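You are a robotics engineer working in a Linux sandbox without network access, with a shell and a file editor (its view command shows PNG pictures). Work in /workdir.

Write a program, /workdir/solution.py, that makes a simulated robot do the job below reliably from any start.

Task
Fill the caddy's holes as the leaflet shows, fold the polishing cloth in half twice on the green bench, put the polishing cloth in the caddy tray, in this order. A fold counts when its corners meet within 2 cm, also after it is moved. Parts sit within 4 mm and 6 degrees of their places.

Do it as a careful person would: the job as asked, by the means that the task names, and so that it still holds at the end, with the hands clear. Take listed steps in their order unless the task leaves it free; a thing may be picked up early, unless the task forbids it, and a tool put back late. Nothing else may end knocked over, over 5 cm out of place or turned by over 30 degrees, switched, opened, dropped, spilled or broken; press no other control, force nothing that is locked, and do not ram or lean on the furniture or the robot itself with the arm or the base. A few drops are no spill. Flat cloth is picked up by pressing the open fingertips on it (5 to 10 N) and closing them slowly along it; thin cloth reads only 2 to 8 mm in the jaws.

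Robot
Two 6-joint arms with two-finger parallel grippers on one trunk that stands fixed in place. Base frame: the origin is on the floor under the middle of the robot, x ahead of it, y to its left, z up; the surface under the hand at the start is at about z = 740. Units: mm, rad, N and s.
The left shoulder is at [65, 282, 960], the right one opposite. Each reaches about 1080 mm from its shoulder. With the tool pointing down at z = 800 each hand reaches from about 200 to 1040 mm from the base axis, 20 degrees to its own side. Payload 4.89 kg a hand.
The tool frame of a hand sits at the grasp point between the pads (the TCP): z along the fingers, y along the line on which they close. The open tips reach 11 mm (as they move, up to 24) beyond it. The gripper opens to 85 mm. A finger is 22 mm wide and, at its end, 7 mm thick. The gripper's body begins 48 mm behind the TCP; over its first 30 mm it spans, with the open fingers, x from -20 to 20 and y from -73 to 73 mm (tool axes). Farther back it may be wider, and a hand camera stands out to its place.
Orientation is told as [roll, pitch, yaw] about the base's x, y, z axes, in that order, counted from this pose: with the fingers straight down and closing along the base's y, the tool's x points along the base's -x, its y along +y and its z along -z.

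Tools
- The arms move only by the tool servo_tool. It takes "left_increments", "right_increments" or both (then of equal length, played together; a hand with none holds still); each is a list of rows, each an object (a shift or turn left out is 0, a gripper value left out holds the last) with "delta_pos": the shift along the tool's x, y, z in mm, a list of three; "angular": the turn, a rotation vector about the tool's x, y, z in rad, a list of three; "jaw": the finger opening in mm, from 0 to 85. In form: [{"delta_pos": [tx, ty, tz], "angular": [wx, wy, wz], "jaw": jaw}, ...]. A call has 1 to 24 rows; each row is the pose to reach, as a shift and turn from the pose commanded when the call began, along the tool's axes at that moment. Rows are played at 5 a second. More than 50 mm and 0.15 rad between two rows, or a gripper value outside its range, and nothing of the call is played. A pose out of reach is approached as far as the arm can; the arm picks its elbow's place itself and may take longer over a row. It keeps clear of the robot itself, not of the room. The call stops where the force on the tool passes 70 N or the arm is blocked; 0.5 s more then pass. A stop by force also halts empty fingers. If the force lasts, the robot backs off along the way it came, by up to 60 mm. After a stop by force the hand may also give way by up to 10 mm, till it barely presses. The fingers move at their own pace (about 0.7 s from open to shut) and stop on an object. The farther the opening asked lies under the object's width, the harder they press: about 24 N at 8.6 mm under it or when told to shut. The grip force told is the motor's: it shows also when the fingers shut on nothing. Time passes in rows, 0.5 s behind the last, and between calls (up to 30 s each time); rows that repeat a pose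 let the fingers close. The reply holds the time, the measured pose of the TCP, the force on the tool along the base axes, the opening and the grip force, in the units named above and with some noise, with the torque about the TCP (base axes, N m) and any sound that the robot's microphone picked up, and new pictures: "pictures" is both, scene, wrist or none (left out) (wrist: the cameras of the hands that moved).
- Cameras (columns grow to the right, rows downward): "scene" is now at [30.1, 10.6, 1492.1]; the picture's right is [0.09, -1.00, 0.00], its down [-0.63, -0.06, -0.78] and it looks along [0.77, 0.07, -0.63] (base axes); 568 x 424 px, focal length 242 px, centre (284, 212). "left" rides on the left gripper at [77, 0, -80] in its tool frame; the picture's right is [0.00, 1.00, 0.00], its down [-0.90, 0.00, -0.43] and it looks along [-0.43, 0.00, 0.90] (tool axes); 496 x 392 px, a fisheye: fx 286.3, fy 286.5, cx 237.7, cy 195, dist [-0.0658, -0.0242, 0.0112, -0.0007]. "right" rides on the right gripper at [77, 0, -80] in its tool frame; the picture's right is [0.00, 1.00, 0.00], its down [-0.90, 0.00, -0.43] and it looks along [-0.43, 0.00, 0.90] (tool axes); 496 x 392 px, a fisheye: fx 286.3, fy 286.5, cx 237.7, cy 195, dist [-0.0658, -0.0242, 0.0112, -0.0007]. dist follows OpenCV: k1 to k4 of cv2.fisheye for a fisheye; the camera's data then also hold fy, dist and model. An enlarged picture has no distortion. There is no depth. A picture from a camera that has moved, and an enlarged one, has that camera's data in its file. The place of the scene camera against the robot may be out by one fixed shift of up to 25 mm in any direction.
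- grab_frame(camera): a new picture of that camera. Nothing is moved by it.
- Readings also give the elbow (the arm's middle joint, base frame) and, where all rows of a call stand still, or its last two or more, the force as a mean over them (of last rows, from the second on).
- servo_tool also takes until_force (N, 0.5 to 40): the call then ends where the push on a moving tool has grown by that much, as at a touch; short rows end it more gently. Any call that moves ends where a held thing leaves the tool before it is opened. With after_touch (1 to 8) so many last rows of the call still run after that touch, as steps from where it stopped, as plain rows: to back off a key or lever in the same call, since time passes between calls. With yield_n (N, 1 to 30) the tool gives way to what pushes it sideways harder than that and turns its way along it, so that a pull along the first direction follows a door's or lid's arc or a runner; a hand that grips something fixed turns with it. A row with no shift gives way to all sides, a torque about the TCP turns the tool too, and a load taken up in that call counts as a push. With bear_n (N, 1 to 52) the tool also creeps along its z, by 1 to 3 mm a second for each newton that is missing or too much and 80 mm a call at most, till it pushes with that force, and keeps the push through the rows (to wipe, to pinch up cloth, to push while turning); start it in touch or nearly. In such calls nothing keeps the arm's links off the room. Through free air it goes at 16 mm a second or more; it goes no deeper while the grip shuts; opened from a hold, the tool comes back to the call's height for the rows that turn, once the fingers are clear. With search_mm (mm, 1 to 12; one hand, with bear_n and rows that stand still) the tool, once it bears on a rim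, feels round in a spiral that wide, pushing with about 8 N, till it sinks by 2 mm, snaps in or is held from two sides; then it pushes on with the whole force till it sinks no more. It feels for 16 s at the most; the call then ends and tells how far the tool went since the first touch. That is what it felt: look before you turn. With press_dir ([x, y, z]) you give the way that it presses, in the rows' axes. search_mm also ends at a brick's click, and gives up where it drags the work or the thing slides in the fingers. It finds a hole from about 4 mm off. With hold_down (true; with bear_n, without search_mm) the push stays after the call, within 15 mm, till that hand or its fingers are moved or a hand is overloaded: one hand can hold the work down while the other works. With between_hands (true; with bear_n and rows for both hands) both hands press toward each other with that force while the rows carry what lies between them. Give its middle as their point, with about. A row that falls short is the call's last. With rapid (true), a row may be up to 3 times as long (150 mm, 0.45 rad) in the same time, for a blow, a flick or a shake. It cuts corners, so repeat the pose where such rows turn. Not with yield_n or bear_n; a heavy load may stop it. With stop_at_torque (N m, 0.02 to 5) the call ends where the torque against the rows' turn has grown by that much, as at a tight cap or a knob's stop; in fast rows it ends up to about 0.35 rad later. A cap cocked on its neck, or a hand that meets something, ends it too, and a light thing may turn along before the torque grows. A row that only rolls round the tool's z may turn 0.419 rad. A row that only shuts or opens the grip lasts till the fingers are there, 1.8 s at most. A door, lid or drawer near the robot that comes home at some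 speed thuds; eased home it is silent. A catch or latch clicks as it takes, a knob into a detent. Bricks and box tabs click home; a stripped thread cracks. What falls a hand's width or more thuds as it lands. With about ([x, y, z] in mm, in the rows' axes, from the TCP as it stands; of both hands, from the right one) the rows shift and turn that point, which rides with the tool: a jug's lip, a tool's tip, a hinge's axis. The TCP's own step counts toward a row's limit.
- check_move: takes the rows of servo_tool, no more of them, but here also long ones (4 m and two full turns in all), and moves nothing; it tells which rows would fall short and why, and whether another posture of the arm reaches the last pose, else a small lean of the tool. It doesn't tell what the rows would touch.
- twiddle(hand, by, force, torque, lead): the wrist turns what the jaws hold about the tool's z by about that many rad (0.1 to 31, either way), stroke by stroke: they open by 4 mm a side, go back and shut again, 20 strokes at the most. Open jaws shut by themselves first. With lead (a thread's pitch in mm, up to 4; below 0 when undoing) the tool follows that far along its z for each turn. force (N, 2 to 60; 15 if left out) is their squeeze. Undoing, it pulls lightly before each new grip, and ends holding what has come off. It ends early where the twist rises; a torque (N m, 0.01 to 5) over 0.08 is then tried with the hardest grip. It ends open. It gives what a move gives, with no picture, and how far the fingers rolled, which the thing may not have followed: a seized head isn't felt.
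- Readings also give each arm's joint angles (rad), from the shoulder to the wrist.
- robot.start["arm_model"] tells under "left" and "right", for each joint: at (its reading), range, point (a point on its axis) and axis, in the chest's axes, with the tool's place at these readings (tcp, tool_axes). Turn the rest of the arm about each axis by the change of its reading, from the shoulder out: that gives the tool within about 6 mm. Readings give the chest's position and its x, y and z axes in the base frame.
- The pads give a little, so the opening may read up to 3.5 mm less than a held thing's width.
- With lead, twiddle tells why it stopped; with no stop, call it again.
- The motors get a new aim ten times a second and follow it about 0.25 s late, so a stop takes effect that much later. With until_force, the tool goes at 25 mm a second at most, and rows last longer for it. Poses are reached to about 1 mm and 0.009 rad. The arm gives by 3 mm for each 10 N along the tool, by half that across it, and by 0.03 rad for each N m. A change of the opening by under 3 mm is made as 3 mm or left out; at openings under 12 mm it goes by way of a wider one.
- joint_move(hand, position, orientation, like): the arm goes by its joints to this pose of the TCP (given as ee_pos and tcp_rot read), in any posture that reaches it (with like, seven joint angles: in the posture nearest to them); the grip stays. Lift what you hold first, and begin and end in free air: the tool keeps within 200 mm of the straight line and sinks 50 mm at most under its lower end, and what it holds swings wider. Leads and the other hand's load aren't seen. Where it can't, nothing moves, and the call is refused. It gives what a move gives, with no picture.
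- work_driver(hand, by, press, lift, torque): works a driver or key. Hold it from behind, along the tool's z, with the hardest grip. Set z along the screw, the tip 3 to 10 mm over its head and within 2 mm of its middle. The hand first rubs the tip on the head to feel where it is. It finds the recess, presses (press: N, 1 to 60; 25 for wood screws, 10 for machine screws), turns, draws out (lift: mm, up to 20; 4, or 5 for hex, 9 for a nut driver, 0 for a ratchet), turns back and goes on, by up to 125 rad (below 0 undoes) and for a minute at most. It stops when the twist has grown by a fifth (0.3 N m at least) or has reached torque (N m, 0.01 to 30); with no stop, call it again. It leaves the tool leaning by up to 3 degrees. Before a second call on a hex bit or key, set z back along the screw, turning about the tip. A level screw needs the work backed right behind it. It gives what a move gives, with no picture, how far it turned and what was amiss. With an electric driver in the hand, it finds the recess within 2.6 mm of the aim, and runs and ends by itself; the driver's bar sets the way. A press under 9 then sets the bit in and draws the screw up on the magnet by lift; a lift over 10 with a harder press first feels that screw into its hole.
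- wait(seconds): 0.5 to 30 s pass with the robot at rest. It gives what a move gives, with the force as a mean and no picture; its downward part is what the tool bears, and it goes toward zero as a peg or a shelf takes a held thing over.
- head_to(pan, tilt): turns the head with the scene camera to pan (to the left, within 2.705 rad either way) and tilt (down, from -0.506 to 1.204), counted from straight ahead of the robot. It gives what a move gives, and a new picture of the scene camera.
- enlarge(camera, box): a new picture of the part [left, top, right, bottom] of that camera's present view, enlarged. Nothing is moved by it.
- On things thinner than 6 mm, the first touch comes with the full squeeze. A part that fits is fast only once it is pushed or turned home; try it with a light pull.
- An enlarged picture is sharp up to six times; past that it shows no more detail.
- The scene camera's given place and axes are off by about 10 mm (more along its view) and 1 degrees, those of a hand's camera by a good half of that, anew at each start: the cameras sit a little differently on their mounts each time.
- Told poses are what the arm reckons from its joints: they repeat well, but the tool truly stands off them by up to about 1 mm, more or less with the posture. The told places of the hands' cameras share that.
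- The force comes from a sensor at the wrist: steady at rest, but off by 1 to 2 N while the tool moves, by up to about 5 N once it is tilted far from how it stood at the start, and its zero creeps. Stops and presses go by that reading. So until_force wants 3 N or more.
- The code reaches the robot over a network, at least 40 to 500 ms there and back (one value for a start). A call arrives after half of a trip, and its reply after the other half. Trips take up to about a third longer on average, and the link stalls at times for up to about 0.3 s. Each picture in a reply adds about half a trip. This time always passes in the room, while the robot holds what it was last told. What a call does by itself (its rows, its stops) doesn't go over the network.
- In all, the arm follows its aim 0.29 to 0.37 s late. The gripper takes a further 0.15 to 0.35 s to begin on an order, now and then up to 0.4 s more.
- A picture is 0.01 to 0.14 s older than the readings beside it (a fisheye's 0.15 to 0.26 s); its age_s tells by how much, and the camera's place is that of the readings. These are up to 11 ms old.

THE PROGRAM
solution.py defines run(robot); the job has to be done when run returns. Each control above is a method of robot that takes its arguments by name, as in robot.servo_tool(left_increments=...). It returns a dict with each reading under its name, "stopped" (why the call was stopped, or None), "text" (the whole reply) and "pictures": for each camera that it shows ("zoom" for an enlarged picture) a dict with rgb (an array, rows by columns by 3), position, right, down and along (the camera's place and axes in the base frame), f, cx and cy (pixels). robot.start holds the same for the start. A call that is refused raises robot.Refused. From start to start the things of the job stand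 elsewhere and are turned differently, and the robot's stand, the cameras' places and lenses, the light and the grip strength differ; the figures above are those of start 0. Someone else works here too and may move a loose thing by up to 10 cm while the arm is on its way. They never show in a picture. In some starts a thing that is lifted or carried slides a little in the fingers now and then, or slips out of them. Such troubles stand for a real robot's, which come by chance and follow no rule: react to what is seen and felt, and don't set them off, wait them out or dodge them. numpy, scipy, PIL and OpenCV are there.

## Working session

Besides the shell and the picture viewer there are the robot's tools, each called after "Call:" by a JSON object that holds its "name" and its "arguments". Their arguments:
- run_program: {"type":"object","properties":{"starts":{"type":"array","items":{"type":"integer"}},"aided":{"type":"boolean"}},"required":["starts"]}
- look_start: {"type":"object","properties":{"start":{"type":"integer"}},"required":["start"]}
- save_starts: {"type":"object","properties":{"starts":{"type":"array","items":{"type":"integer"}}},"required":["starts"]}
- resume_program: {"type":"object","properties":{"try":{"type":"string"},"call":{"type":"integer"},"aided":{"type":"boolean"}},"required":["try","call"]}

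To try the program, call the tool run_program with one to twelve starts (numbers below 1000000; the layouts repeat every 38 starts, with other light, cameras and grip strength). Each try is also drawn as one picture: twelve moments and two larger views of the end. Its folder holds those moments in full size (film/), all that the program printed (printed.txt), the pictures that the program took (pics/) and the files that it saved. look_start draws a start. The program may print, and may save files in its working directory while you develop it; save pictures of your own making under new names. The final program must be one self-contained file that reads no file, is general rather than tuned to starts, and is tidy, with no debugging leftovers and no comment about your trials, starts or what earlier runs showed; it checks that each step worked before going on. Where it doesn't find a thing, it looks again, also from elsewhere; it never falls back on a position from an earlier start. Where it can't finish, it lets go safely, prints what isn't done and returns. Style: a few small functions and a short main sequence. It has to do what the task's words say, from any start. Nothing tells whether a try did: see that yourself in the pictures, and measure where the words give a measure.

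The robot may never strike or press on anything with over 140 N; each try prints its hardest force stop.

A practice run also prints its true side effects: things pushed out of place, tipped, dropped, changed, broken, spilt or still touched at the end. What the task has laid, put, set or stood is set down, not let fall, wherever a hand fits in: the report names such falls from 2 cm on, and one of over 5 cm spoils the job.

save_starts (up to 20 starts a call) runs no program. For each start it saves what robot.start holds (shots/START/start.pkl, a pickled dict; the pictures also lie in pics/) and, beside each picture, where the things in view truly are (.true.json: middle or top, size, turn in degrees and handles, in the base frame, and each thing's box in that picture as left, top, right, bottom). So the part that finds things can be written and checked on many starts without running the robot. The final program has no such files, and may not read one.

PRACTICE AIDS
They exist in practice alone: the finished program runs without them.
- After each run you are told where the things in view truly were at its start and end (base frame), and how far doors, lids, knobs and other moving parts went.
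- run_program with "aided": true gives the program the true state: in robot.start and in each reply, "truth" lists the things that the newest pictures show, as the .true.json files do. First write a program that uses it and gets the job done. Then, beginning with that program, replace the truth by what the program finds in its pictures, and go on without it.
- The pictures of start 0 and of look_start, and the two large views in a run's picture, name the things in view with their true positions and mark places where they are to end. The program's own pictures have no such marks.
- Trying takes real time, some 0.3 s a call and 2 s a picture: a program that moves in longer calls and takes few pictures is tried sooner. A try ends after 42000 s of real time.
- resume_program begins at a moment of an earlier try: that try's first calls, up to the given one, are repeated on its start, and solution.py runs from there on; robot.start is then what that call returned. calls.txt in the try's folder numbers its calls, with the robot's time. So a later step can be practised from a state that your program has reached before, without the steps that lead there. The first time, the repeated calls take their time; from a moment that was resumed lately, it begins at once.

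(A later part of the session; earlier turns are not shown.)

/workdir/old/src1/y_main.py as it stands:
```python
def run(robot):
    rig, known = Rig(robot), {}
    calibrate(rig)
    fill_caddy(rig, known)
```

```bash
cd /workdir && ls && wc -l src/*.py && cat build.sh
```

```text
__pycache__
build.sh
dev
last.sh
lg.sh
old
pics
runs
shots
solution.py
src
start0
view
zl.sh
zs.sh
   71 src/a_head.py
   59 src/b_models.py
  142 src/c_view.py
   66 src/d_calib.py
   20 src/e1.py
   22 src/e2.py
  184 src/e_rig.py
   70 src/exp_base.py
  320 src/f_parts.py
  638 src/g_cloth.py
   12 src/x1.py
   20 src/x10.py
   10 src/x11.py
    9 src/x2.py
    8 src/x3.py
    9 src/x4.py
   13 src/x5.py
   15 src/x6.py
    6 src/x7.py
   18 src/x8.py
   12 src/x9.py
   35 src/x_base.py
   22 src/y_main.py
   98 src/z_dev.py
 1879 total
#!/bin/bash
# build.sh main.py -> development build
cd /workdir; cat src/a_head.py src/b_models.py src/c_view.py src/e_rig.py src/d_calib.py src/f_parts.py "$@" src/z_dev.py > solution.py; python3 -m py_compile solution.py; date
```

```bash
cd /workdir && sed -n 1,420p src/g_cloth.py
```

```text
# ---------------------------------------------------------------- seeing the cloth

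CLOTH = 297.0  # its side
ATTEMPTS = 4
ROUNDS = 18
HEM = 20  # an edge is held this far from its corner
SPLAY = 0.12  # of two hands side by side, to keep their wrists apart

# hems: where the left hand and the right would hold the corner's edges, with x into the cloth;
# flat: if the corner is dog-eared, the corner as it would lie without that
Corner = namedtuple("Corner", "p inward doubt hems flat", defaults=(0, None, None))
Sheet = namedtuple("Sheet", "outline corners cover")  # cover: the share of the whole cloth's area
Site = namedtuple("Site", "front right points")  # the free part of the bench, and the caddy


def largest(mask):
    """The largest connected part of a mask."""
    count, labels, stats, _ = cv2.connectedComponentsWithStats(mask)
    if count < 2:
        raise Trouble("there is nothing to be seen")
    return labels == 1 + stats[1:, cv2.CC_STAT_AREA].argmax()


def margins(points):
    """How far work on the cloth keeps from these points of the caddy and its parts."""
    return np.where(points[:, 2] > BENCH + 70, 110, 50)


def find_site(scene):
    """The bench's front edge, and how near to the caddy a hand may work."""
    top = largest(tidy(scene.bare | scene.cloth, 7))
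    front = np.median([MAP_POINTS[column.argmax(), 0, 0] for column in top.T if column.sum() > 60])
    points = obstacles(scene._replace(cloth=0 * scene.cloth))
    return Site(front - 4, max((points[:, 1] + margins(points)).max(), -90), points)


def corner_at(outline, i, doubt):
    def around(*steps):
        return outline.take(np.add(i, steps), 0, mode="wrap")

    hems = {}
    for hand, side in SIDE.items():
        before, spot, after = around(side * HEM - 16, side * HEM, side * HEM + 16)
        hems[hand] = Pose(spot, turn(heading(after - before) + np.pi / 2))
    a, b, c, d = around(-80, -35, 35, 80)
    u, v, flat = unit(b - a), unit(c - d), None
    if doubt >= 40 and np.cross(u, v)[2] < -0.93:
        meeting = b + u * np.cross(c - b, v)[2] / np.cross(u, v)[2] - 2 * (u + v)
        flat = Corner(meeting, -unit(u + v)) if norm(meeting - outline[i]) < 24 else None
    return Corner(outline[i], unit(np.cross(UP, (around(20, 35) - around(-20, -35)).sum(0))), doubt, hems, flat)


def corners_of(outline):
    """The pointed places of an outline. The less one is like a flat corner of the cloth, the more doubt."""
    def angle(span):
        a, b = (np.roll(outline, k, 0) - outline for k in (span, -span))
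        return np.degrees(np.arctan2(np.cross(b, a)[:, 2], (a * b).sum(1))) % 360

    near, middle, far = angle(10), angle(25), angle(45)
    corners = []
    for i in np.argsort(near + middle):
        if middle[i] < 145 and all(norm(outline[i] - other.p) > 30 for other in corners):
            doubt = (max(near[i] - 104, 0) + max(middle[i] - 98, 0) + 0.5 * max(far[i] - 96, 0)
                     + 0.3 * max(85 - middle[i], 0))
            corners.append(corner_at(outline, i, doubt))
    return corners


def sheet_in(view, centre, site):
    """The cloth as this picture shows it over the bench around centre."""
    cells = 330
    on_green = (centre[0] + np.arange(-cells, cells + 1)[:, None] > site.front + 5) & (centre[2] < BENCH + FLOOR)
    yellow = colours(view.plan(centre, cells, 1.0), np.where(on_green, 0.2, 0.4))[1]
    contours = cv2.findContours(tidy(yellow, 3), cv2.RETR_EXTERNAL, cv2.CHAIN_APPROX_NONE)[0]
    contour = max(contours, key=cv2.contourArea, default=None)
    if contour is None or cv2.contourArea(contour) < 2000:
        raise Trouble("the cloth is not to be seen")
    points = gaussian_filter1d(contour[:, 0, ::-1] - float(cells), 1.5, axis=0, mode="wrap")
    arc = np.r_[0, np.cumsum(norm(np.diff(points, axis=0), axis=1))]
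    outline = centre + np.stack([np.interp(np.arange(arc[-1]), arc, c) for c in (*points.T, 0 * arc)], 1)
    return Sheet(outline, corners_of(outline), cv2.contourArea(contour) / CLOTH ** 2)


def lookout(hand, target):
    """A pose from which the hand's camera sees all round the target, as squarely as the arm allows."""
    yaw = arm_plane(hand, tool(target))[0]
    for tilt in np.arange(0, 0.9, 0.05):
        pose = tool(target, yaw, 0.2 - tilt)
        pose = Pose(pose.at((26, 0, -430)), pose.R)
        if reaches(hand, pose):
            break
    return pose


def see_cloth(rig, site, hand, centre, ground=BENCH):
    """Looks down on the cloth, and again from elsewhere unless it lies around centre."""
    for _ in range(3):
        centre = xyz(centre, ground + 2)
        rig.move({**aside(rig), hand: [lookout(hand, centre)]})
        sheet = sheet_in(rig.view(hand), centre, site)
        SHEET(rig, sheet)
        before, centre = centre, (sheet.outline.min(0) + sheet.outline.max(0)) / 2
        if norm(centre - before) < 100:
            break
    return sheet


def corner_near(sheet, point, within):
    near = [corner for corner in sheet.corners if norm((corner.p - point)[:2]) < within]
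    CLOSE(point, near)
    if not near:
        raise Trouble("a corner of the cloth is not where it should be")
    return min(near, key=lambda corner: corner.doubt + norm(corner.p - point))


def corner_in(view, site, point, within):
    return corner_near(sheet_in(view, xyz(point, BENCH + 2), site), point, within)


def see_folded(rig, site, hand, frame, length):
    """Checks that the cloth lies as a neat oblong, half of its side along the frame's x and this share of it
    along y. Gives the sheet, and the frame at the oblong's corner."""
    sheet = see_cloth(rig, site, hand, frame.at((CLOTH / 4, length * CLOTH / 2, 0)), frame.p[2])
    angle = np.radians(cv2.minAreaRect(sheet.outline[:, :2].astype(np.float32))[2])
    R = frame.R @ turn(wrap(4 * (angle - heading(frame.R[:, 0]))) / 4)
    sides = np.ptp(sheet.outline @ R, axis=0)[:2] / CLOTH
    LOG('OBLONG',*sides,sheet.cover,sheet.cover/sides.prod(),*(sides*CLOTH))
    if np.abs(sides - (0.5, length) - 0.012).max() > 0.028 or sheet.cover < 0.92 * sides.prod():
        raise Trouble("the cloth does not lie neatly folded")
    return sheet, Pose(xyz(R @ (sheet.outline @ R).min(0), frame.p[2]), R)


def flattened(edge):
    return {hand: corner.flat or corner for hand, corner in edge.items()}


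def chord(edge):
    return norm(edge["left"].p - edge["right"].p)


def is_neat(edge, width, within, doubt):
    """Whether an edge lies at its full width, between two flat corners."""
    LOG('NEAT',chord(edge),*[c.doubt for c in edge.values()])
    return abs(chord(edge) - width) < within and max(corner.doubt for corner in edge.values()) < doubt


def edge_in(views, site, frame, width, within):
    """The two corners, by hand, of the flat edge that lies along the frame's y."""
    edge = flattened({hand: corner_in(view, site, frame.at((0, SIDE[hand] * width / 2, 0)), within)
                      for hand, view in zip(HANDS, views)})
    LOG('FREE',*[frame.local(c.p) for c in edge.values()])
    if not is_neat(edge, width, 22, 60):
        raise Trouble("the cloth's edge does not lie flat")
    return edge


def frame_of(edge):
    left, right = edge["left"].p, edge["right"].p
    return Pose(xyz((left + right) / 2, BENCH), turn(heading(left - right) - np.pi / 2))


def corner_of(frame):
    return Corner(frame.p, unit(frame.R @ (1, 1, 0)))


# ---------------------------------------------------------------- taking hold of the cloth

# drift: how far the hand moves along its y for each mm by which the jaws close
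Pinch = namedtuple("Pinch", "pose opening drift")
TIP = np.array([0, 0, tips(0)])
BITE = np.array([-5, 0, 3])  # from the bench's edge to the fingertips that clamp what juts out


def holders(rig):
    return [hand for hand in HANDS if rig.holds(hand)]


def aside(rig):
    """Routes that take the empty hands out of the way."""
    return {hand: [parked(hand)] for hand in HANDS if hand not in holders(rig)}


def behind(corner, inset, height=3):
    """The pose of a hand over a corner's bisector, closing across it."""
    return tool(xyz(corner.p + inset * corner.inward, BENCH + height) + TIP, heading(corner.inward))


def tip_pinch(hand, corner, deeper=0):
    """Takes just the tip, and so a single corner even from a heap."""
    return Pinch(behind(corner, 4 + deeper), 44, 0)


def hem_pinch(hand, corner, deeper=0):
    """Rucks up the edge beside a corner against the inner finger, which stands still.
    Held so, the cloth hangs flat and can be turned over."""
    hem = corner.hems[hand]
    yaw = heading(hem.R[:, 0]) - SIDE[hand] * np.pi / 2
    return Pinch(tool(hem.at((21 + deeper, 0, 1)) + TIP, yaw), 30, SIDE[hand] / 2)


def can_pinch(site, hand, pinch):
    return (reaches(hand, pinch.pose.shifted(20 * UP)) and pinch.pose.p[0] > site.front + 24
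            and clearance(hand, pinch.pose, pinch.opening, site.points) > 4)


def hover(rig, routes, step=45, jaw=None):
    """Takes hands through two poses each, while any other empty hand gets out of the way."""
    rig.move({**{hand: route * 2 for hand, route in aside(rig).items()}, **routes}, step, jaw)


def close_look(rig, hand, corner):
    """A picture from right over a corner."""
    hover(rig, {hand: [leaned(hand, behind(corner, 45, height)) for height in (170, 85)]})
    return rig.view(hand)


def pinched(rig, hand, pinch):
    """Presses the open fingertips on the cloth and closes them slowly. Tells whether they hold it."""
    pose, opening, drift = pinch
    rig.move({hand: [leaned(hand, pose.shifted(30 * UP))]}, 20, jaw=opening)
    rig.move({hand: [pose]}, 5, until_force=6)
    for _ in range(5):
        width = rig.width(hand)
        closing = [{"jaw": float(jaw), "delta_pos": [0, drift * (width - jaw), 0]}
                   for jaw in [*np.arange(width - 4, 2, -4), 0, 0, 0, 0]]
        if not rig.rows({hand: [{}] * 4 + closing}, bear_n=7)["stopped"]:
            break
    rig.rows({hand: [{"delta_pos": [0, 0, -5]}] * 2})
    if not rig.holds(hand):
        rig.jaws([hand], [30, 30])
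    return rig.holds(hand)


def pinch_up(rig, site, hand, corner, style):
    """Pinches a corner; deeper, if that misses. Gives the corner as it showed from close by."""
    for deeper in (0, 6, 12):
        with contextlib.suppress(Trouble):  # a corner that stands up may not show as one from here
            corner = corner_in(close_look(rig, hand, corner), site, corner.p, 30)
        if pinched(rig, hand, style(hand, corner, deeper)):
            return corner
    raise Trouble("the fingers have missed the cloth")


def slide(rig, frame, goal, spots):
    """Presses open fingertips on these spots of the cloth's frame, and turns and slides the frame to the goal."""
    yaw = -heading(goal.R[:, 0] @ frame.R) / 2

    def over(*heights):
        return {hand: [leaned(hand, tool(xyz(frame.at(spot), BENCH + z + tips(60)), yaw)) for z in heights]
                for hand, spot in spots.items()}

    hover(rig, over(130, 25), 35, 60)
    rig.move(over(0), 3, until_force=4)
    rig.rows({hand: [{}] * 8 for hand in spots}, bear_n=5)
    goal = Pose(xyz(goal.p, frame.p[2]), goal.R)
    rig.move({hand: [joined(goal, relative(frame, rig.pose(hand)))] for hand in spots}, 7, bear_n=5)
    rig.rise(spots, 110)


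def slide_edge_out(rig, site, frame, width, overhang):
    """Slides the cloth till the edge along the frame's y juts out over the bench's front.
    Gives that edge, as if it did not droop, and the front."""
    aparts = {hand: side * (width / 2 - 55) for hand, side in SIDE.items()} if width == CLOTH else {"left": 0}
    hover(rig, {hand: [tool(frame.at((55, y, z)) + TIP) for z in (170, 110)] for hand, y in aparts.items()}, jaw=60)
    edge = edge_in(rig.views(aparts) * 2, site, frame, width, 30)
    goal = Pose(np.array([site.front - overhang, site.right + 185, BENCH]), np.eye(3))
    slide(rig, frame_of(edge), goal, {hand: (55, y, 0) for hand, y in aparts.items()})
    edge = {hand: Pose(goal.at((0, side * chord(edge) / 2, 2)), goal.R) for hand, side in SIDE.items()}
    fronts = []
    for corner, view in zip(edge.values(), rig.views(aparts) * 2):
        fronts.append(front_in(view, site, corner.p[1]))
        if corner_in(view, site, corner.at((6, 0, 0)), 22).p[0] > fronts[-1] - 2:
            raise Trouble("a corner of the cloth has been stubbed")
    LOG('JUT',site.front,*fronts)
    return edge, np.mean(fronts)


def slide_out(rig, site, frame, length, goal, within):
    """Turns and slides the folded cloth till its frame is at the goal. Gives that frame."""
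    for _ in range(4):
        sheet, frame = see_folded(rig, site, "left", frame, length)
        if (np.abs([*(goal.p - frame.p)[:2], heading(goal.R[:, 0] @ frame.R)]) < (within, 20, 0.15)).all():
            return frame
        slide(rig, frame, goal, {"left": frame.local(sheet.outline.mean(0))})
        frame = goal
    raise Trouble("the cloth does not slide to the bench's edge")


def front_in(view, site, y):
    """The bench's front edge as a picture from close by shows it."""
    bare = tidy(colours(view.plan(np.array([site.front, y, BENCH]), 120, 1.0))[0], 5)[108:132]
    return site.front - 12 + np.median([column.argmax() for column in bare.T if column[-1]] or [12])


def slanted(hand, tip, angle, tilt):
    """A hand's pose with the fingers closing along the heading angle, and tilted to point that way."""
    R = turn(angle) @ turn(-tilt, (0, 1, 0)) @ tool(UP, -SIDE[hand] * np.pi / 2, -SPLAY).R
    return Pose(tip - R @ TIP, R)


def scooping(hand, tip, tilt, jaw=70):
    """The pose of a hand that points at the bench, with the tip of its lower finger here."""
    R = slanted(hand, tip, 0, tilt).R
    return Pose(tip + R @ (0, SIDE[hand] * jaw / 2, -tips(jaw)), R)


def scoop(hand, brink, jut, run, tilt):
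    """The way on which the lower finger gets under the jutting edge, lifts it and runs along it to the corner.
    The flatter the finger, the less it tends to double a curled corner under."""
    way = [(-jut - 9, -40, 130), (-jut - 9, run, -28), (-3.5, run, -28), (-4, run, -16), (-6, run, -10),
           (-7, run, -3), (-5, run, 3), (-5, 0, 3)]
    tilts = [0.5] + [tilt] * 7  # while they turn, tilted hands would meet
    return [scooping(hand, brink + (x, -SIDE[hand] * y, z), tilt) for (x, y, z), tilt in zip(way, tilts)]


def clamp(rig, corners, brinks, run=0):
    """Takes corners, or stacks of them, by their faces at these points of the bench's edge."""
    for tilt in np.arange(1.3, 0.45, -0.1):
        tilts = {"left": tilt, "right": min(tilt + 0.6, 1.4)}  # the left arm is the more cramped
        routes = {hand: scoop(hand, brink, brink[0] - corners[hand].p[0], run, tilts[hand])
                  for hand, brink in brinks.items()}
        if rig.can_move({hand: routes[hand] + [scooping(hand, brink + BITE - 4, tilts[hand], 0)]
                         for hand, brink in brinks.items()}):
            break
    LOG('TILT',tilt)
    rig.move({hand: route[:1] for hand, route in routes.items()}, 35, jaw=70)
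    for hand, route in routes.items():
        rig.move({hand: route[1:2]}, 35, jaw=70)
        rig.move({hand: route[2:]}, 4, jaw=70)
        TIPS(rig, hand)
    rig.rows({hand: [row(rig.pose(hand), scooping(hand, brink + BITE, tilts[hand], jaw), max(jaw - 3.5, 0))
                     for jaw in np.linspace(70, 0, 21)] for hand, brink in brinks.items()})
    rig.jaws(corners, [0] * 3)
    [TIPS(rig, hand) for hand in corners]
    for hand, corner in corners.items():
        if not rig.holds(hand):
            raise Trouble("the fingers have missed the cloth")
        rig.grips[hand] = relative(scooping(hand, brinks[hand] + BITE, 0.9, 0), corner)  # as it is to be laid down


def release(rig, hands, way=(0, 0, -50)):
    """Opens the jaws while a lower finger stays where it is, and draws them off this way of their own, then up."""
    if hands:
        rig.jaws(hands, [12] * 2)
        rig.rows({hand: [{"jaw": 12 + by, "delta_pos": [0, 0.6 * by * rig.pose(hand).R[2, 1], 0]}
                         for by in (6, 12, 18, 18)] for hand in hands})
        rig.move({hand: [leaned(hand, Pose(rig.pose(hand).at(way) + z * UP, rig.pose(hand).R))
                         for z in (0, 100)] for hand in hands}, 20)


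# ---------------------------------------------------------------- spreading the cloth

def span_of(poses):
    return norm(poses["left"].at(TIP) - poses["right"].at(TIP))


def abreast(centre, span, angle, yaws=None, tilt=0):
    """Both hands' poses, with the fingertips span apart on a line square to the heading angle."""
    across = turn(angle)[:, 1] * span / 2
    headings = [angle] * 2 if yaws is None else yaws + np.radians([90, -90])
    return {hand: leaned(hand, slanted(hand, centre + side * across, own, tilt))
            for (hand, side), own in zip(SIDE.items(), headings)}


def together(stops):
    return {hand: [stop[hand] for stop in stops] for hand in stops[0]}


def hoist_route(site, poses, span):
    """The way up to where the cloth hangs free, on which the hands keep their distance."""
    left, right = (poses[hand].at(TIP) for hand in HANDS)
    start = np.r_[(left + right) / 2 + 110 * UP, wrap(heading(left - right) - np.pi / 2),
                  [angles(hand, poses[hand])[2] for hand in HANDS]]
    end = np.r_[site.front + 25, site.right + 160, BENCH + CLOTH + 30, np.radians([0, -90, 90])]
    return [abreast(q[:3], span, q[3], q[4:]) for q in np.linspace(start, end, 5)]


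def walk(rig, frame, span, way, step=30, tilt=0, **options):
    """Takes the fingertips abreast through the (x, z) of a frame."""
    stops = [abreast(frame.at((x, 0, z)), span, heading(frame.R[:, 0]), tilt=tilt) for x, z in way]
    return rig.move(together(stops), step, **options)


def hang(rig, site, wanted=0):
    """Hangs the cloth from both hands, which part to the wanted span if it allows. Gives the span."""
    span = min(span_of(rig.poses()) - 6, 335)
    rig.move(together(hoist_route(site, rig.poses(), span)), 35)
    if span < wanted:
        middle = Pose(np.mean([pose.at(TIP) for pose in rig.poses().values()], 0), np.eye(3))
        taut = walk(rig, middle, wanted, [(0, 0)], 2, until_force=3)
        span = span_of(rig.poses()) - 12 * taut
        LOG('SPAN',span,taut)
    ZOOM(rig, (site.front + 20, site.right + 165, BENCH + 170), 190)
    return span


def lay_by_two(rig, site, span):
    """Lowers the cloth before the bench and draws it up over the edge, so that its lowest corners trail."""
    frame = Pose(np.array([site.front, site.right + max(span / 2, 150), BENCH]), np.eye(3))
    end = 325 if span < CLOTH else 265
    walk(rig, frame, span, ((-80, CLOTH + 20), (-80, 150), (end - 140, 150), (end, 10)))


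def lay_by_one(rig, site, hand):
    """Hangs the cloth from one hand, so that it falls open, and trails it over the edge and across the bench."""
    middle = np.array([site.front, site.right + 220, BENCH]) + TIP
    way = [rig.pose(hand).shifted(150 * UP)]
    way += [tool(middle + (x, y * SIDE[hand], z), -SIDE[hand] * np.pi / 2)
            for x, y, z in ((-60, -150, 430), (-60, -150, 320), (150, -130, 310), (270, 150, 50), (290, 180, 10))]
    rig.move(aside(rig))
    rig.move({hand: [leaned(hand, stop) for stop in way]}, 35)


def set_down(rig, site):
    """Lays the cloth on the bench if it is held up, and lifts the hands clear."""
    for _ in range(3):
        with contextlib.suppress(Trouble):  # it may slip from a hand on the way
            release(rig, [hand for hand in HANDS if not rig.holds(hand) or rig.pose(hand).p[2] < BENCH + 60],
                    (0, 0, -17))
            if len(holders(rig)) == 2:
```

```bash
cd /workdir && sed -n 420,640p src/g_cloth.py && cat src/y_main.py
```

```text
            if len(holders(rig)) == 2:
                lay_by_two(rig, site, hang(rig, site))
            elif holders(rig):
                lay_by_one(rig, site, *holders(rig))
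            return release(rig, holders(rig))
    raise Trouble("the cloth cannot be laid down")


def open_edge(sheet, site):
    """The two near corners, by hand, if the cloth lies more or less open."""
    edges = [(np.inf, {})]
    for a, b in itertools.permutations(sheet.corners, 2):
        edge, ahead = {"left": a, "right": b}, unit(np.cross(a.p - b.p, UP))
        short = abs(CLOTH - norm(a.p - b.p))
        if (sheet.cover > 0.58 and short < 100 and ahead[0] > 0.5 and ((sheet.outline - a.p) @ ahead).min() > -35
                and all(can_pinch(site, hand, hem_pinch(hand, edge[hand])) for hand in HANDS)):
            edges.append((a.doubt + b.doubt + 2 * short, edge))
    return min(edges, key=lambda edge: edge[0])[1]


def swivel(rig, site, sheet, edge):
    """Turns the cloth till its right side can be taken as well as its near edge, and looks again."""
    frame = Pose(xyz(sheet.outline.mean(0), BENCH), frame_of(edge).R)
    goal = Pose(np.array([site.front + 250, site.right + 240, BENCH]), turn(-np.pi / 4))
    slide(rig, frame, goal, {"left": (0, 0, 0)})
    return see_cloth(rig, site, "left", goal.p)


def smooth(rig, corner):
    """One fingertip holds the cloth down while the other strokes a dog ear out."""
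    hand = "left" if corner.inward[1] < 0 else "right"
    pose = min((spun(behind(corner, 35, 0), angle) for angle in (-np.pi / 2, np.pi / 2)), key=lambda pose: twist(hand, pose))
    pose = spun(pose, 0.06, np.cross(UP, corner.inward), TIP)
    LOG('SMOOTH',corner.p,corner.inward*100)
    hover(rig, {hand: [leaned(hand, pose.shifted(z * UP)) for z in (120, 30)]}, jaw=0)
    rig.move({hand: [leaned(hand, pose)]}, 4, until_force=4)
    outward = -corner.inward @ rig.pose(hand).R
    rig.rows({hand: [{}] * 4 + [{"jaw": jaw, "delta_pos": (jaw / 2 * outward).tolist()}
                                for jaw in (*range(12, 37, 4), 36, 36)]}, bear_n=4)
    TIPS(rig, hand)
    rig.rise([hand], 90)


def candidates(rig, sheet):
    """Places for the free hand; first those likeliest to be true corners, the sharp ones that have trailed."""
    corners = sorted(sheet.corners, key=lambda corner: corner.doubt + 0.5 * corner.p[0])
    if not holders(rig):
        return corners + [corner_at(sheet.outline, i, np.inf) for i in range(0, len(sheet.outline), 20)]
    held = rig.pose(*holders(rig)).p
    if sheet.cover > 0.55:
        corners.sort(key=lambda corner: corner.doubt + 0.2 * corner.p[0] + 0.5 * abs(norm(corner.p - held) - 280))
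    elif corners and norm(corners[0].p - held) > 380:  # folded right along its diagonal, two corners would lie as one
        tip = norm(sheet.outline - corners[0].p, axis=1).argmin()
        return [corner_at(sheet.outline, (tip + k) % len(sheet.outline), np.inf) for k in (-60, 60)] + corners
    return corners


def next_corner(rig, site, sheet, hand):
    """The best place that the free hand can take without meeting the other one."""
    for corner in candidates(rig, sheet):
        pinch = tip_pinch(hand, corner)
        stops = [{**rig.poses(), hand: pose} for pose in (pinch.pose, behind(corner, 45, 85))]
        stops += hoist_route(site, stops[0], span_of(stops[0]) - 6)
        if can_pinch(site, hand, pinch) and (not holders(rig) or min(apart(stop, pinch.opening) for stop in stops) > 12):
            return corner
    if not holders(rig):
        raise Trouble("the cloth is out of reach")


def hand_over(rig, site, sheet, hand, doubts):
    """The free hand takes the corner that has trailed, the cloth is laid out anew, and the surer corner is kept."""
    if corner := next_corner(rig, site, sheet, hand):
        doubts[hand] = min(pinch_up(rig, site, hand, corner, tip_pinch).doubt, 200)
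    if len(holders(rig)) == 2:
        lay_by_two(rig, site, hang(rig, site, CLOTH - 42))
        keeper, loser = sorted(HANDS, key=doubts.get)
        doubts[keeper] += 60  # a corner that is held for long gets twisted
        release(rig, [loser])
        return
    for keeper in holders(rig):
        if doubts[keeper] == np.inf:  # even trailed towards it, the cloth has stayed out of the free hand's reach
            release(rig, [keeper])
        else:
            lay_by_one(rig, site, keeper)
            doubts[keeper] += 0 if corner else np.inf


def spread(rig, site, centre):
    """Works hand over hand till the cloth is open, then lays it out by an edge till it lies flat.
    Gives the frame in the middle of its near edge."""
    doubts, lays = {}, 0
    for _ in range(ROUNDS):
        free = [hand for hand in HANDS if hand not in holders(rig)]
        hand = free[0 if centre[1] > -60 else -1]
        sheet = see_cloth(rig, site, hand, centre)
        if edge := open_edge(sheet, site):
            release(rig, holders(rig))
            if sheet.cover > 0.75 and is_neat(flattened(edge), CLOTH, 14, 40):
                for ear in filter(None, (corner.flat for corner in sheet.corners)):
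                    smooth(rig, ear)
                return frame_of(flattened(edge))
            if chord(edge) < CLOTH - 28:  # a side that is tucked under falls open only when the cloth hangs by a side
                sheet = swivel(rig, site, sheet, edge)
                edge = open_edge(sheet, site)
        lays = lays + 1 if edge and lays < 3 else 0  # a tuck that outlasts three of these has to be hung out
        if lays:
            for hand, corner in edge.items():
                pinch_up(rig, site, hand, corner, hem_pinch)
            lay_by_two(rig, site, hang(rig, site))
            release(rig, HANDS)
        else:
            hand_over(rig, site, sheet, hand, doubts)
        centre = (site.front + 180, site.right + 190) if lays or holders(rig) else sheet.outline.mean(0)
    raise Trouble("the cloth does not come to lie flat")


# ---------------------------------------------------------------- folding the cloth

def fold(rig, site, frame, width, overhang):
    """Hangs the cloth by the corners of the edge along the frame's y, draws half of it onto the bench, aslant,
    and lays the held corners on the free ones. Gives the frame between them."""
    edge, front = slide_edge_out(rig, site, frame, width, overhang)
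    clamp(rig, edge, {hand: np.array([front, corner.p[1] - 11 * SIDE[hand], BENCH]) for hand, corner in edge.items()},
          60 if width == CLOTH else 0)
    span = hang(rig, site) + 3
    frame = Pose(np.array([site.front + 105, site.right + 60 + width / 2, BENCH]), turn(-np.pi / 6))
    walk(rig, frame, span, ((-235, CLOTH + 20), (-235, 215), (105, 215), (170, 165), (120, 155)), 25)
    frame = frame_of(edge_in(rig.views(HANDS), site, frame, width, 60))
    walk(rig, frame, span, [(82, 103), (50, 57)], 15, tilt=0.6)
    free = edge_in(rig.views(HANDS), site, frame, width, 25)
    frame, half = frame_of(free), (chord(edge) + chord(free)) / 4
    rig.move({hand: [leaned(hand, holding(Pose(frame.at((x, side * half, z)), frame.R), rig.grips[hand]))
                     for x, z in ((14, 33), (2, 16))] for hand, side in SIDE.items()}, 10)
    [TIPS(rig, hand) for hand in HANDS]
    release(rig, HANDS, (40, 0, -7))
    return frame


def fold_twice(rig, site, frame):
    """Gives the frame at the stack of all four corners."""
    frame = fold(rig, site, frame, CLOTH, 13)
    end_on = Pose(np.array([site.front + 30, site.right + 185 + CLOTH / 4, BENCH]), turn(-np.pi / 2))
    frame = slide_out(rig, site, Pose(frame.at((0, -CLOTH / 2, 0)), frame.R), 1, end_on, 20)
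    frame = fold(rig, site, Pose(frame.at((CLOTH / 4, 0, 0)), frame.R @ turn(np.pi / 2)), CLOTH / 2, 21)
    return Pose(frame.at((0, CLOTH / 4, 0)), frame.R @ turn(-np.pi / 2))


# ---------------------------------------------------------------- stowing the cloth

def tray_route(site, caddy, grip):
    """The right hand's way of trailing the folded cloth along that diagonal of the tray which suits best."""
    options = []
    for angle, skew, steeper in itertools.product((45, 135, 225, 315), (0, -12, 12), (0, 0.2, 0.4, 0.55)):
        frame = joined(caddy, Pose(np.array(TRAY), turn(np.radians(angle + skew))))
        way = [holding(Pose(frame.at((x, 0, z)), frame.R), grip) for x, z in ((75, 240), (85, 195), (0, 110), (-92, 10))]
        way = [spun(pose, steeper, frame.R[:, 1], (0, 0, tips(0))) for pose in way]
        route = [leaned("right", pose) for pose in way]
        gap = min(clearance("right", pose, 18, site.points) for pose in route)
        options.append((max(12 - gap, 0) + 5 * steeper + abs(skew) / 8 + twist("right", route[-1])
                        + 20 * sum(not reaches("right", pose) for pose in route + way[-1:]), route, angle, skew, steeper, gap))
    LOG('TRAY',*[(round(o[0],1),*o[2:]) for o in sorted(options, key=lambda o: o[0])[:1]])
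    return min(options, key=lambda option: option[0])[1]


def stow(rig, site, caddy, frame):
    """Takes the folded cloth by its four corners and lays it in the tray."""
    goal = Pose(np.array([site.front - 33, site.right + 100, BENCH]), turn(-0.94))
    stack = corner_of(slide_out(rig, site, frame, 0.5, goal, 5))
    front = front_in(close_look(rig, "right", stack), site, stack.p[1])
    clamp(rig, {"right": Pose(stack.p, turn(heading(stack.inward)))},
          {"right": xyz(stack.p + (front - stack.p[0]) / stack.inward[0] * stack.inward, BENCH)})
    route = tray_route(site, caddy, rig.grips["right"])
    here = rig.pose("right")
    lift = [here.shifted(x * stack.inward + z * UP) for x, z in ((0, 30), (100, 180), (100, 340))]
    rig.move({"right": [leaned("right", pose) for pose in lift + [route[0].shifted(100 * UP)]]}, 35)
    ZOOM(rig, route[0].p, 160)
    rig.move({"right": route}, 20)
    release(rig, ["right"])
    ZOOM(rig, caddy.at(TRAY), 110)


def check_stowed(rig, site, caddy):
    sheet = see_folded(rig, site, "right", Pose(caddy.at(TRAY - xyz((CLOTH, CLOTH)) / 4), caddy.R), 0.5)[0]
    LOG('STOWED',np.abs(caddy.local(sheet.outline) - TRAY)[:, :2].max())
    if np.abs(caddy.local(sheet.outline) - TRAY)[:, :2].max() > 108:
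        raise Trouble("the cloth does not lie within the tray")


def unstow(rig, site, caddy):
    """Takes the cloth from the tray back to the bench."""
    poses = [tool(caddy.at(TRAY) + TIP, yaw) for yaw in np.arange(-1.6, 1.6, 0.2)]
    pose = leaned("right", max(poses, key=lambda pose: clearance("right", pose, 44, site.points)))
    hover(rig, {"right": [leaned("right", pose.shifted(z * UP)) for z in (200, 80)]}, jaw=44)
    if not pinched(rig, "right", Pinch(pose, 44, 0)):
        raise Trouble("the fingers have missed the cloth")
    rig.move({"right": [leaned("right", pose.shifted(400 * UP))]}, 30)
    set_down(rig, site)


def pack_cloth(rig, known):
    for _ in range(ATTEMPTS):
        scene = survey(rig, known, ())
        site = find_site(scene)
        site = site._replace(front=front_in(rig.view("left"), site, site.right + 170))
        LOG('SITE',*site[:2]);_pickle.dump((tuple(site),tuple(scene.places[CADDY.name])),open('site.pkl','wb'))
        try:
            centre, caddy = MAP_POINTS[largest(scene.cloth)].mean(0), scene.places[CADDY.name]
            if norm(centre - caddy.at(TRAY)) < 100:
                unstow(rig, site, caddy)
                continue
            frame = fold_twice(rig, site, spread(rig, site, centre))
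            stow(rig, site, survey(rig, known, ()).places[CADDY.name], frame)
            return check_stowed(rig, site, survey(rig, known, ()).places[CADDY.name])
        except Trouble as trouble:
            print(f"Trying again: {trouble}")
            set_down(rig, site)
    raise Trouble("the cloth does not lie folded in the tray")


# ---------------------------------------------------------------- the job

def check_parts(rig, known):
    scene = survey(rig, known, PARTS)
    for part in PARTS:
        if not is_seated(scene, part):
            raise Trouble(f"the {part.name} has left its hole")


def run(robot):
    rig, known = Rig(robot), {}
    try:
        calibrate(rig)
        fill_caddy(rig, known)
        pack_cloth(rig, known)
        check_parts(rig, known)
    except Trouble as trouble:
        print(f"Not done: {trouble}")
        with contextlib.suppress(Trouble):
            withdraw(rig)
    with contextlib.suppress(Trouble):
        rig.move(aside(rig))
```

```bash
cd /workdir && cat src/a_head.py src/b_models.py src/c_view.py
```

```text
"""Packs the polishing kit: four parts go into the caddy's holes, then the cloth is spread,
folded twice and laid in the tray. Lengths are in mm, angles in rad, in the base frame."""
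import contextlib
import itertools
from collections import namedtuple

import cv2
import numpy as np
from scipy.ndimage import gaussian_filter1d
from scipy.optimize import least_squares
from scipy.spatial.transform import Rotation

BENCH = 740.0
HANDS = ("left", "right")
SIDE = {"left": 1, "right": -1}
UP = np.array([0.0, 0.0, 1.0])
norm = np.linalg.norm


class Trouble(Exception):
    """A step did not work."""


# ---------------------------------------------------------------- geometry

class Pose(namedtuple("Pose", "p R")):
    """A position and a rotation matrix."""

    def at(self, points):
        return np.asarray(points, float) @ self.R.T + self.p

    def local(self, points):
        return (points - self.p) @ self.R

    def shifted(self, by):
        return Pose(self.p + by, self.R)


def joined(outer, inner):
    return Pose(outer.at(inner.p), outer.R @ inner.R)


def relative(outer, pose):
    return Pose(outer.local(pose.p), outer.R.T @ pose.R)


def turn(angle, axis=UP):
    return Rotation.from_rotvec(angle * np.asarray(axis, float)).as_matrix()


def xyz(point, z=0.0):
    return np.array([point[0], point[1], z], float)


def unit(v):
    return v / (norm(v, axis=-1, keepdims=True) + 1e-9)


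def heading(v):
    return np.arctan2(v[1], v[0])


def wrap(angle):
    return (angle + np.pi) % (2 * np.pi) - np.pi


def tool(point, yaw=0.0, pitch=0.0):
    """A hand's pose. With no yaw and pitch the fingers point down and close along y."""
    return Pose(np.array(point, float), turn(yaw) @ turn(np.pi + pitch, (0, 1, 0)))


# ---------------------------------------------------------------- what the things look like
# A shape is a list of convex pieces, each with its colour; its origin is the middle of its foot.

GREEN, WOOD = (70, 110, 85), (205, 175, 140)


def ring(radius, z, x=0.0, y=0.0):
    a = np.linspace(0, 2 * np.pi, 48, endpoint=False)
    return np.c_[x + radius * np.cos(a), y + radius * np.sin(a), np.full(len(a), z)]


def oblong(length, width, z, x=0.0, y=0.0):
    return np.array([[x + i * length / 2, y + j * width / 2, z]
                     for i, j in ((-1, -1), (1, -1), (1, 1), (-1, 1))])


def lathe(*bands):
    """A round shape from bands (lower z, its radius, upper z, its radius, colour)."""
    return [(np.r_[ring(r0, z0), ring(r1, z1)], colour) for z0, r0, z1, r1, colour in bands]


def caddy_shape():
    """The outer box, the tray's floor, the rims, the rack and the rack's four holes."""
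    shade = (120, 95, 68)
    pieces = [(np.r_[oblong(220, 303, 0), oblong(220, 303, RIM)], shade),
              (oblong(204, 209, FLOOR, y=TRAY[1]), (175, 155, 115)),
              (oblong(220, 8, RIM, y=-147.5), WOOD), (oblong(220, 86, RIM, y=RACK), WOOD)]
    pieces += [(oblong(8, 303, RIM, x), WOOD) for x in (-106, 106)]
    pieces += [(ring(radius, RIM, x, RACK), shade) for radius, x in ((23, -79), (15, -31), (28, 24))]
    return pieces + [(oblong(38, 72, RIM, 83, RACK), shade)]


def block_shape():
    """The cork block, and its faces, of which the upper one shows lighter."""
    corners = np.r_[oblong(36, 70, 0), oblong(36, 70, 45)]
    return [(corners, (135, 90, 52))] + [(corners[axis == end], (195, 140, 88)) for axis in corners.T for end in set(axis)]


RIM, FLOOR, RACK, TRAY = 28.0, 6.0, 108.5, (0.0, -39.0, 6.0)

# period: the turn after which a thing looks the same again (0 if it is round); width: between
# the jaws; grip: the height at which it is held; hole: its place along the caddy's rack.
Thing = namedtuple("Thing", "name period width grip hole shape")
CADDY = Thing("caddy", 2 * np.pi, None, None, None, caddy_shape())
PARTS = (  # in the leaflet's order
    Thing("shellac bottle", 0, 44, 76, -79, lathe(
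        (0, 22, 28, 22, (50, 75, 45)), (28, 22, 67.5, 22, (200, 195, 175)),
        (67.5, 22, 75, 22, (85, 50, 22)), (75, 22, 90, 10, (100, 55, 20)),
        (100.5, 12.5, 116, 12.5, (35, 35, 38)))),
    Thing("oil dropper", 0, 28, 62, -31, lathe(
        (0, 14, 61.5, 14, (180, 185, 185)), (61.5, 14, 72, 8, (190, 195, 195)),
        (71.5, 8.5, 83.5, 8.5, (150, 35, 35)), (83.5, 3.5, 102, 2, (140, 28, 28)))),
    Thing("beeswax jar", 0, 56, 50, 24, lathe(
        (0, 27, 11.5, 27, (140, 150, 140)), (11.5, 27, 41.5, 27, (28, 65, 45)),
        (41.5, 28, 52.5, 28, (100, 85, 25)), (52.5, 28, 54, 26.5, (165, 125, 35)))),
    Thing("cork block", np.pi, 70, 43, 83, block_shape()),
)


# ---------------------------------------------------------------- pictures

class View:
    """A picture and its camera, whose pose is corrected by a shift and a turn of its mount."""

    def __init__(self, picture, mount=np.zeros(6)):
        self.picture, self.rgb = picture, picture["rgb"]
        told = np.array([picture["right"], picture["down"], picture["along"]])
        self.eye = picture["position"] + mount[:3] @ told
        self.axes = turn(1.0, mount[3:]) @ told

    def pixels(self, points):
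        x, y, z = np.moveaxis((points - self.eye) @ self.axes.T, -1, 0)
        lens = self.picture
        if lens.get("model") == "fisheye":
            r = np.hypot(x, y) + 1e-9
            angle = np.arctan2(r, z)
            scale = angle * np.polyval([*lens["dist"][::-1], 1], angle ** 2) / r
        else:
            scale = 1 / np.maximum(z, 1.0)
        return np.stack([lens["cx"] + lens["f"] * x * scale,
                         lens["cy"] + lens.get("fy", lens["f"]) * y * scale], -1)

    def plan(self, centre, cells, cell, image=None):
        """The picture cast onto the level plane around centre; rows run along x, columns along y."""
        image = self.rgb if image is None else image
        coarser = cell * self.picture["f"] / norm(centre - self.eye)
        if coarser > 1.3:
            image = cv2.GaussianBlur(image, None, 0.4 * coarser)
        x, y = np.mgrid[-cells:cells + 1, -cells:cells + 1] * cell
        where = self.pixels(centre + np.dstack([x, y, 0 * x])).astype(np.float32)
        return cv2.remap(image, where, None, cv2.INTER_LINEAR)

    def cast(self, points, z):
        """Where the lines of sight through the points meet the level z."""
        rays = points - self.eye
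        return self.eye + rays * (z - self.eye[2]) / np.minimum(rays[..., 2:], -1.0)


def draw(view, shape, pose, centre, cell, ground):
    """What View.plan would show around centre if the shape stood at this pose."""
    pieces = [(pose.at(points), colour) for points, colour in shape]
    solids = [(points, colour) for points, colour in pieces if np.ptp(points[:, 2]) > 1 and len(points) > 4]
    base = solids[0][0][:, 2].min()
    tops = [(points, colour) for points, colour in pieces if np.ptp(points[:, 2]) < 1 and points[0, 2] > base + 1]
    if (view.eye - centre) @ pose.R[:, 2] < 0:
        solids.reverse()
    pieces = [(view.cast(points, centre[2]) - centre, colour) for points, colour in solids + tops]
    cells = int(min(max(np.abs(points).max() for points, _ in pieces) / cell, 400)) + 6
    size = 2 * cells + 1
    image = np.full((3 * size, 3 * size, 3), ground, np.uint8)
    for points, colour in pieces:
        corners = np.round(((points[:, 1::-1] / cell + cells) * 3 + 1) * 16).astype(np.int32)
        cv2.fillConvexPoly(image, cv2.convexHull(corners), colour, shift=4)
    return cv2.resize(image, (size, size), interpolation=cv2.INTER_AREA)


def edges(image):
    """Colour gradients, about 1 long at any clear edge whatever the light."""
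    level = cv2.GaussianBlur(np.log(image.astype(np.float32) + 15), None, 1.0)
    level -= 0.6 * level.mean(2, keepdims=True)
    slopes = [cv2.Sobel(level, -1, i, 1 - i, scale=0.125) for i in (0, 1)]
    size = np.sqrt((slopes[0] ** 2 + slopes[1] ** 2).sum(2, keepdims=True) + 0.04 ** 2)
    return [slope / size for slope in slopes]


def summit(before, best, after):
    """The offset of a parabola's top from the middle one of three values."""
    return np.clip(0.5 * (after - before) / max(2 * best - before - after, 1e-6), -1, 1)


def foot(shape, pose):
    """How high a shape's lowest point is over the bench."""
    return min(pose.at(points)[:, 2].min() for points, _ in shape) - BENCH


def match(view, shape, pose, reach, cell, ground=None):
    """Slides the shape by up to reach to where its edges fit best: (fit from 0 to 1, pose)."""
    ground = ground or (WOOD if foot(shape, pose) > 2 else GREEN)
    centre = pose.at(np.mean([points.mean(0) for points, _ in shape], 0) * UP)
    model = edges(draw(view, shape, pose, centre, cell, ground))
    steps = int(reach / cell) + 1
    seen = edges(view.plan(centre, len(model[0]) // 2 + steps, cell))
    shown = view.plan(centre, len(model[0]) // 2, cell, np.ones(view.rgb.shape[:2], np.float32))
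    weight = np.square(model).sum((0, 3))
    fit = sum(cv2.matchTemplate(a, b, cv2.TM_CCORR) for a, b in zip(seen, model))
    fit /= max((weight * shown).sum(), 0.6 * weight.sum())
    i, j = np.add(np.unravel_index(fit[1:-1, 1:-1].argmax(), (2 * steps - 1,) * 2), 1)
    best = np.array([i + summit(*fit[i - 1:i + 2, j]), j + summit(*fit[i, j - 1:j + 2])])
    return float(fit[i, j]), pose.shifted(xyz((best - steps) * cell))


def best_fit(fits):
    return max(fits, key=lambda fit: fit[0])


def spun(pose, angle, axis=UP, pivot=(0, 0, 0)):
    """The pose turned about one of its own points."""
    R = turn(angle, axis) @ pose.R
    return Pose(pose.at(pivot) - R @ pivot, R)


STANDING = Pose(np.zeros(3), np.eye(3))


def upright(pose):
    return pose.R[2, 2] > 0.99


def refine(view, thing, pose, cells):
    """Fits place and turn on ever finer grids: (fit, pose)."""
    points = np.vstack([points for points, _ in thing.shape])
    middle = (0, 0, points[:, 2].max() / 2)
    for cell in cells:
        if thing.period or not upright(pose):
            step = 1.5 * cell / norm(points - middle, axis=1).max()
            fits = [match(view, thing.shape, spun(pose, k * step, UP, middle), 4 * cell, cell)
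                    for k in range(-2, 3)]
            k = 1 + int(np.argmax([fit for fit, _ in fits[1:-1]]))
            rest = summit(*[fit for fit, _ in fits[k - 1:k + 2]])
            pose = spun(fits[k][1], rest * step, UP, middle)
        fit, pose = match(view, thing.shape, pose, 4 * cell, cell)
    return fit, pose


def placings(thing, spot, stances, step):
    """The different poses, this many degrees apart, that a thing can take on a spot."""
    return [joined(Pose(spot, turn(yaw)), stance) for stance in stances
            for yaw in np.arange(0, (thing.period if upright(stance) else 2 * np.pi) + 1e-6, np.radians(step))]


def search(view, thing, centre, reach, stances=(STANDING,)):
    """The best fit of a thing that rests within reach of centre: (fit, pose)."""
    cell, tile, step = (7, 300, 6) if thing is CADDY else (3, 130, 15)
    count = round(reach / tile)
    fits = [match(view, thing.shape, pose, tile / 2 + cell, cell)
            for i, j in itertools.product(range(-count, count + 1), repeat=2)
            for pose in placings(thing, xyz(centre, BENCH) + (i * tile, j * tile, 0), stances, step)]
    fits.sort(key=lambda fit: -fit[0])
    return best_fit(refine(view, thing, pose, (cell, cell / 2)) for _, pose in fits[:6])
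```

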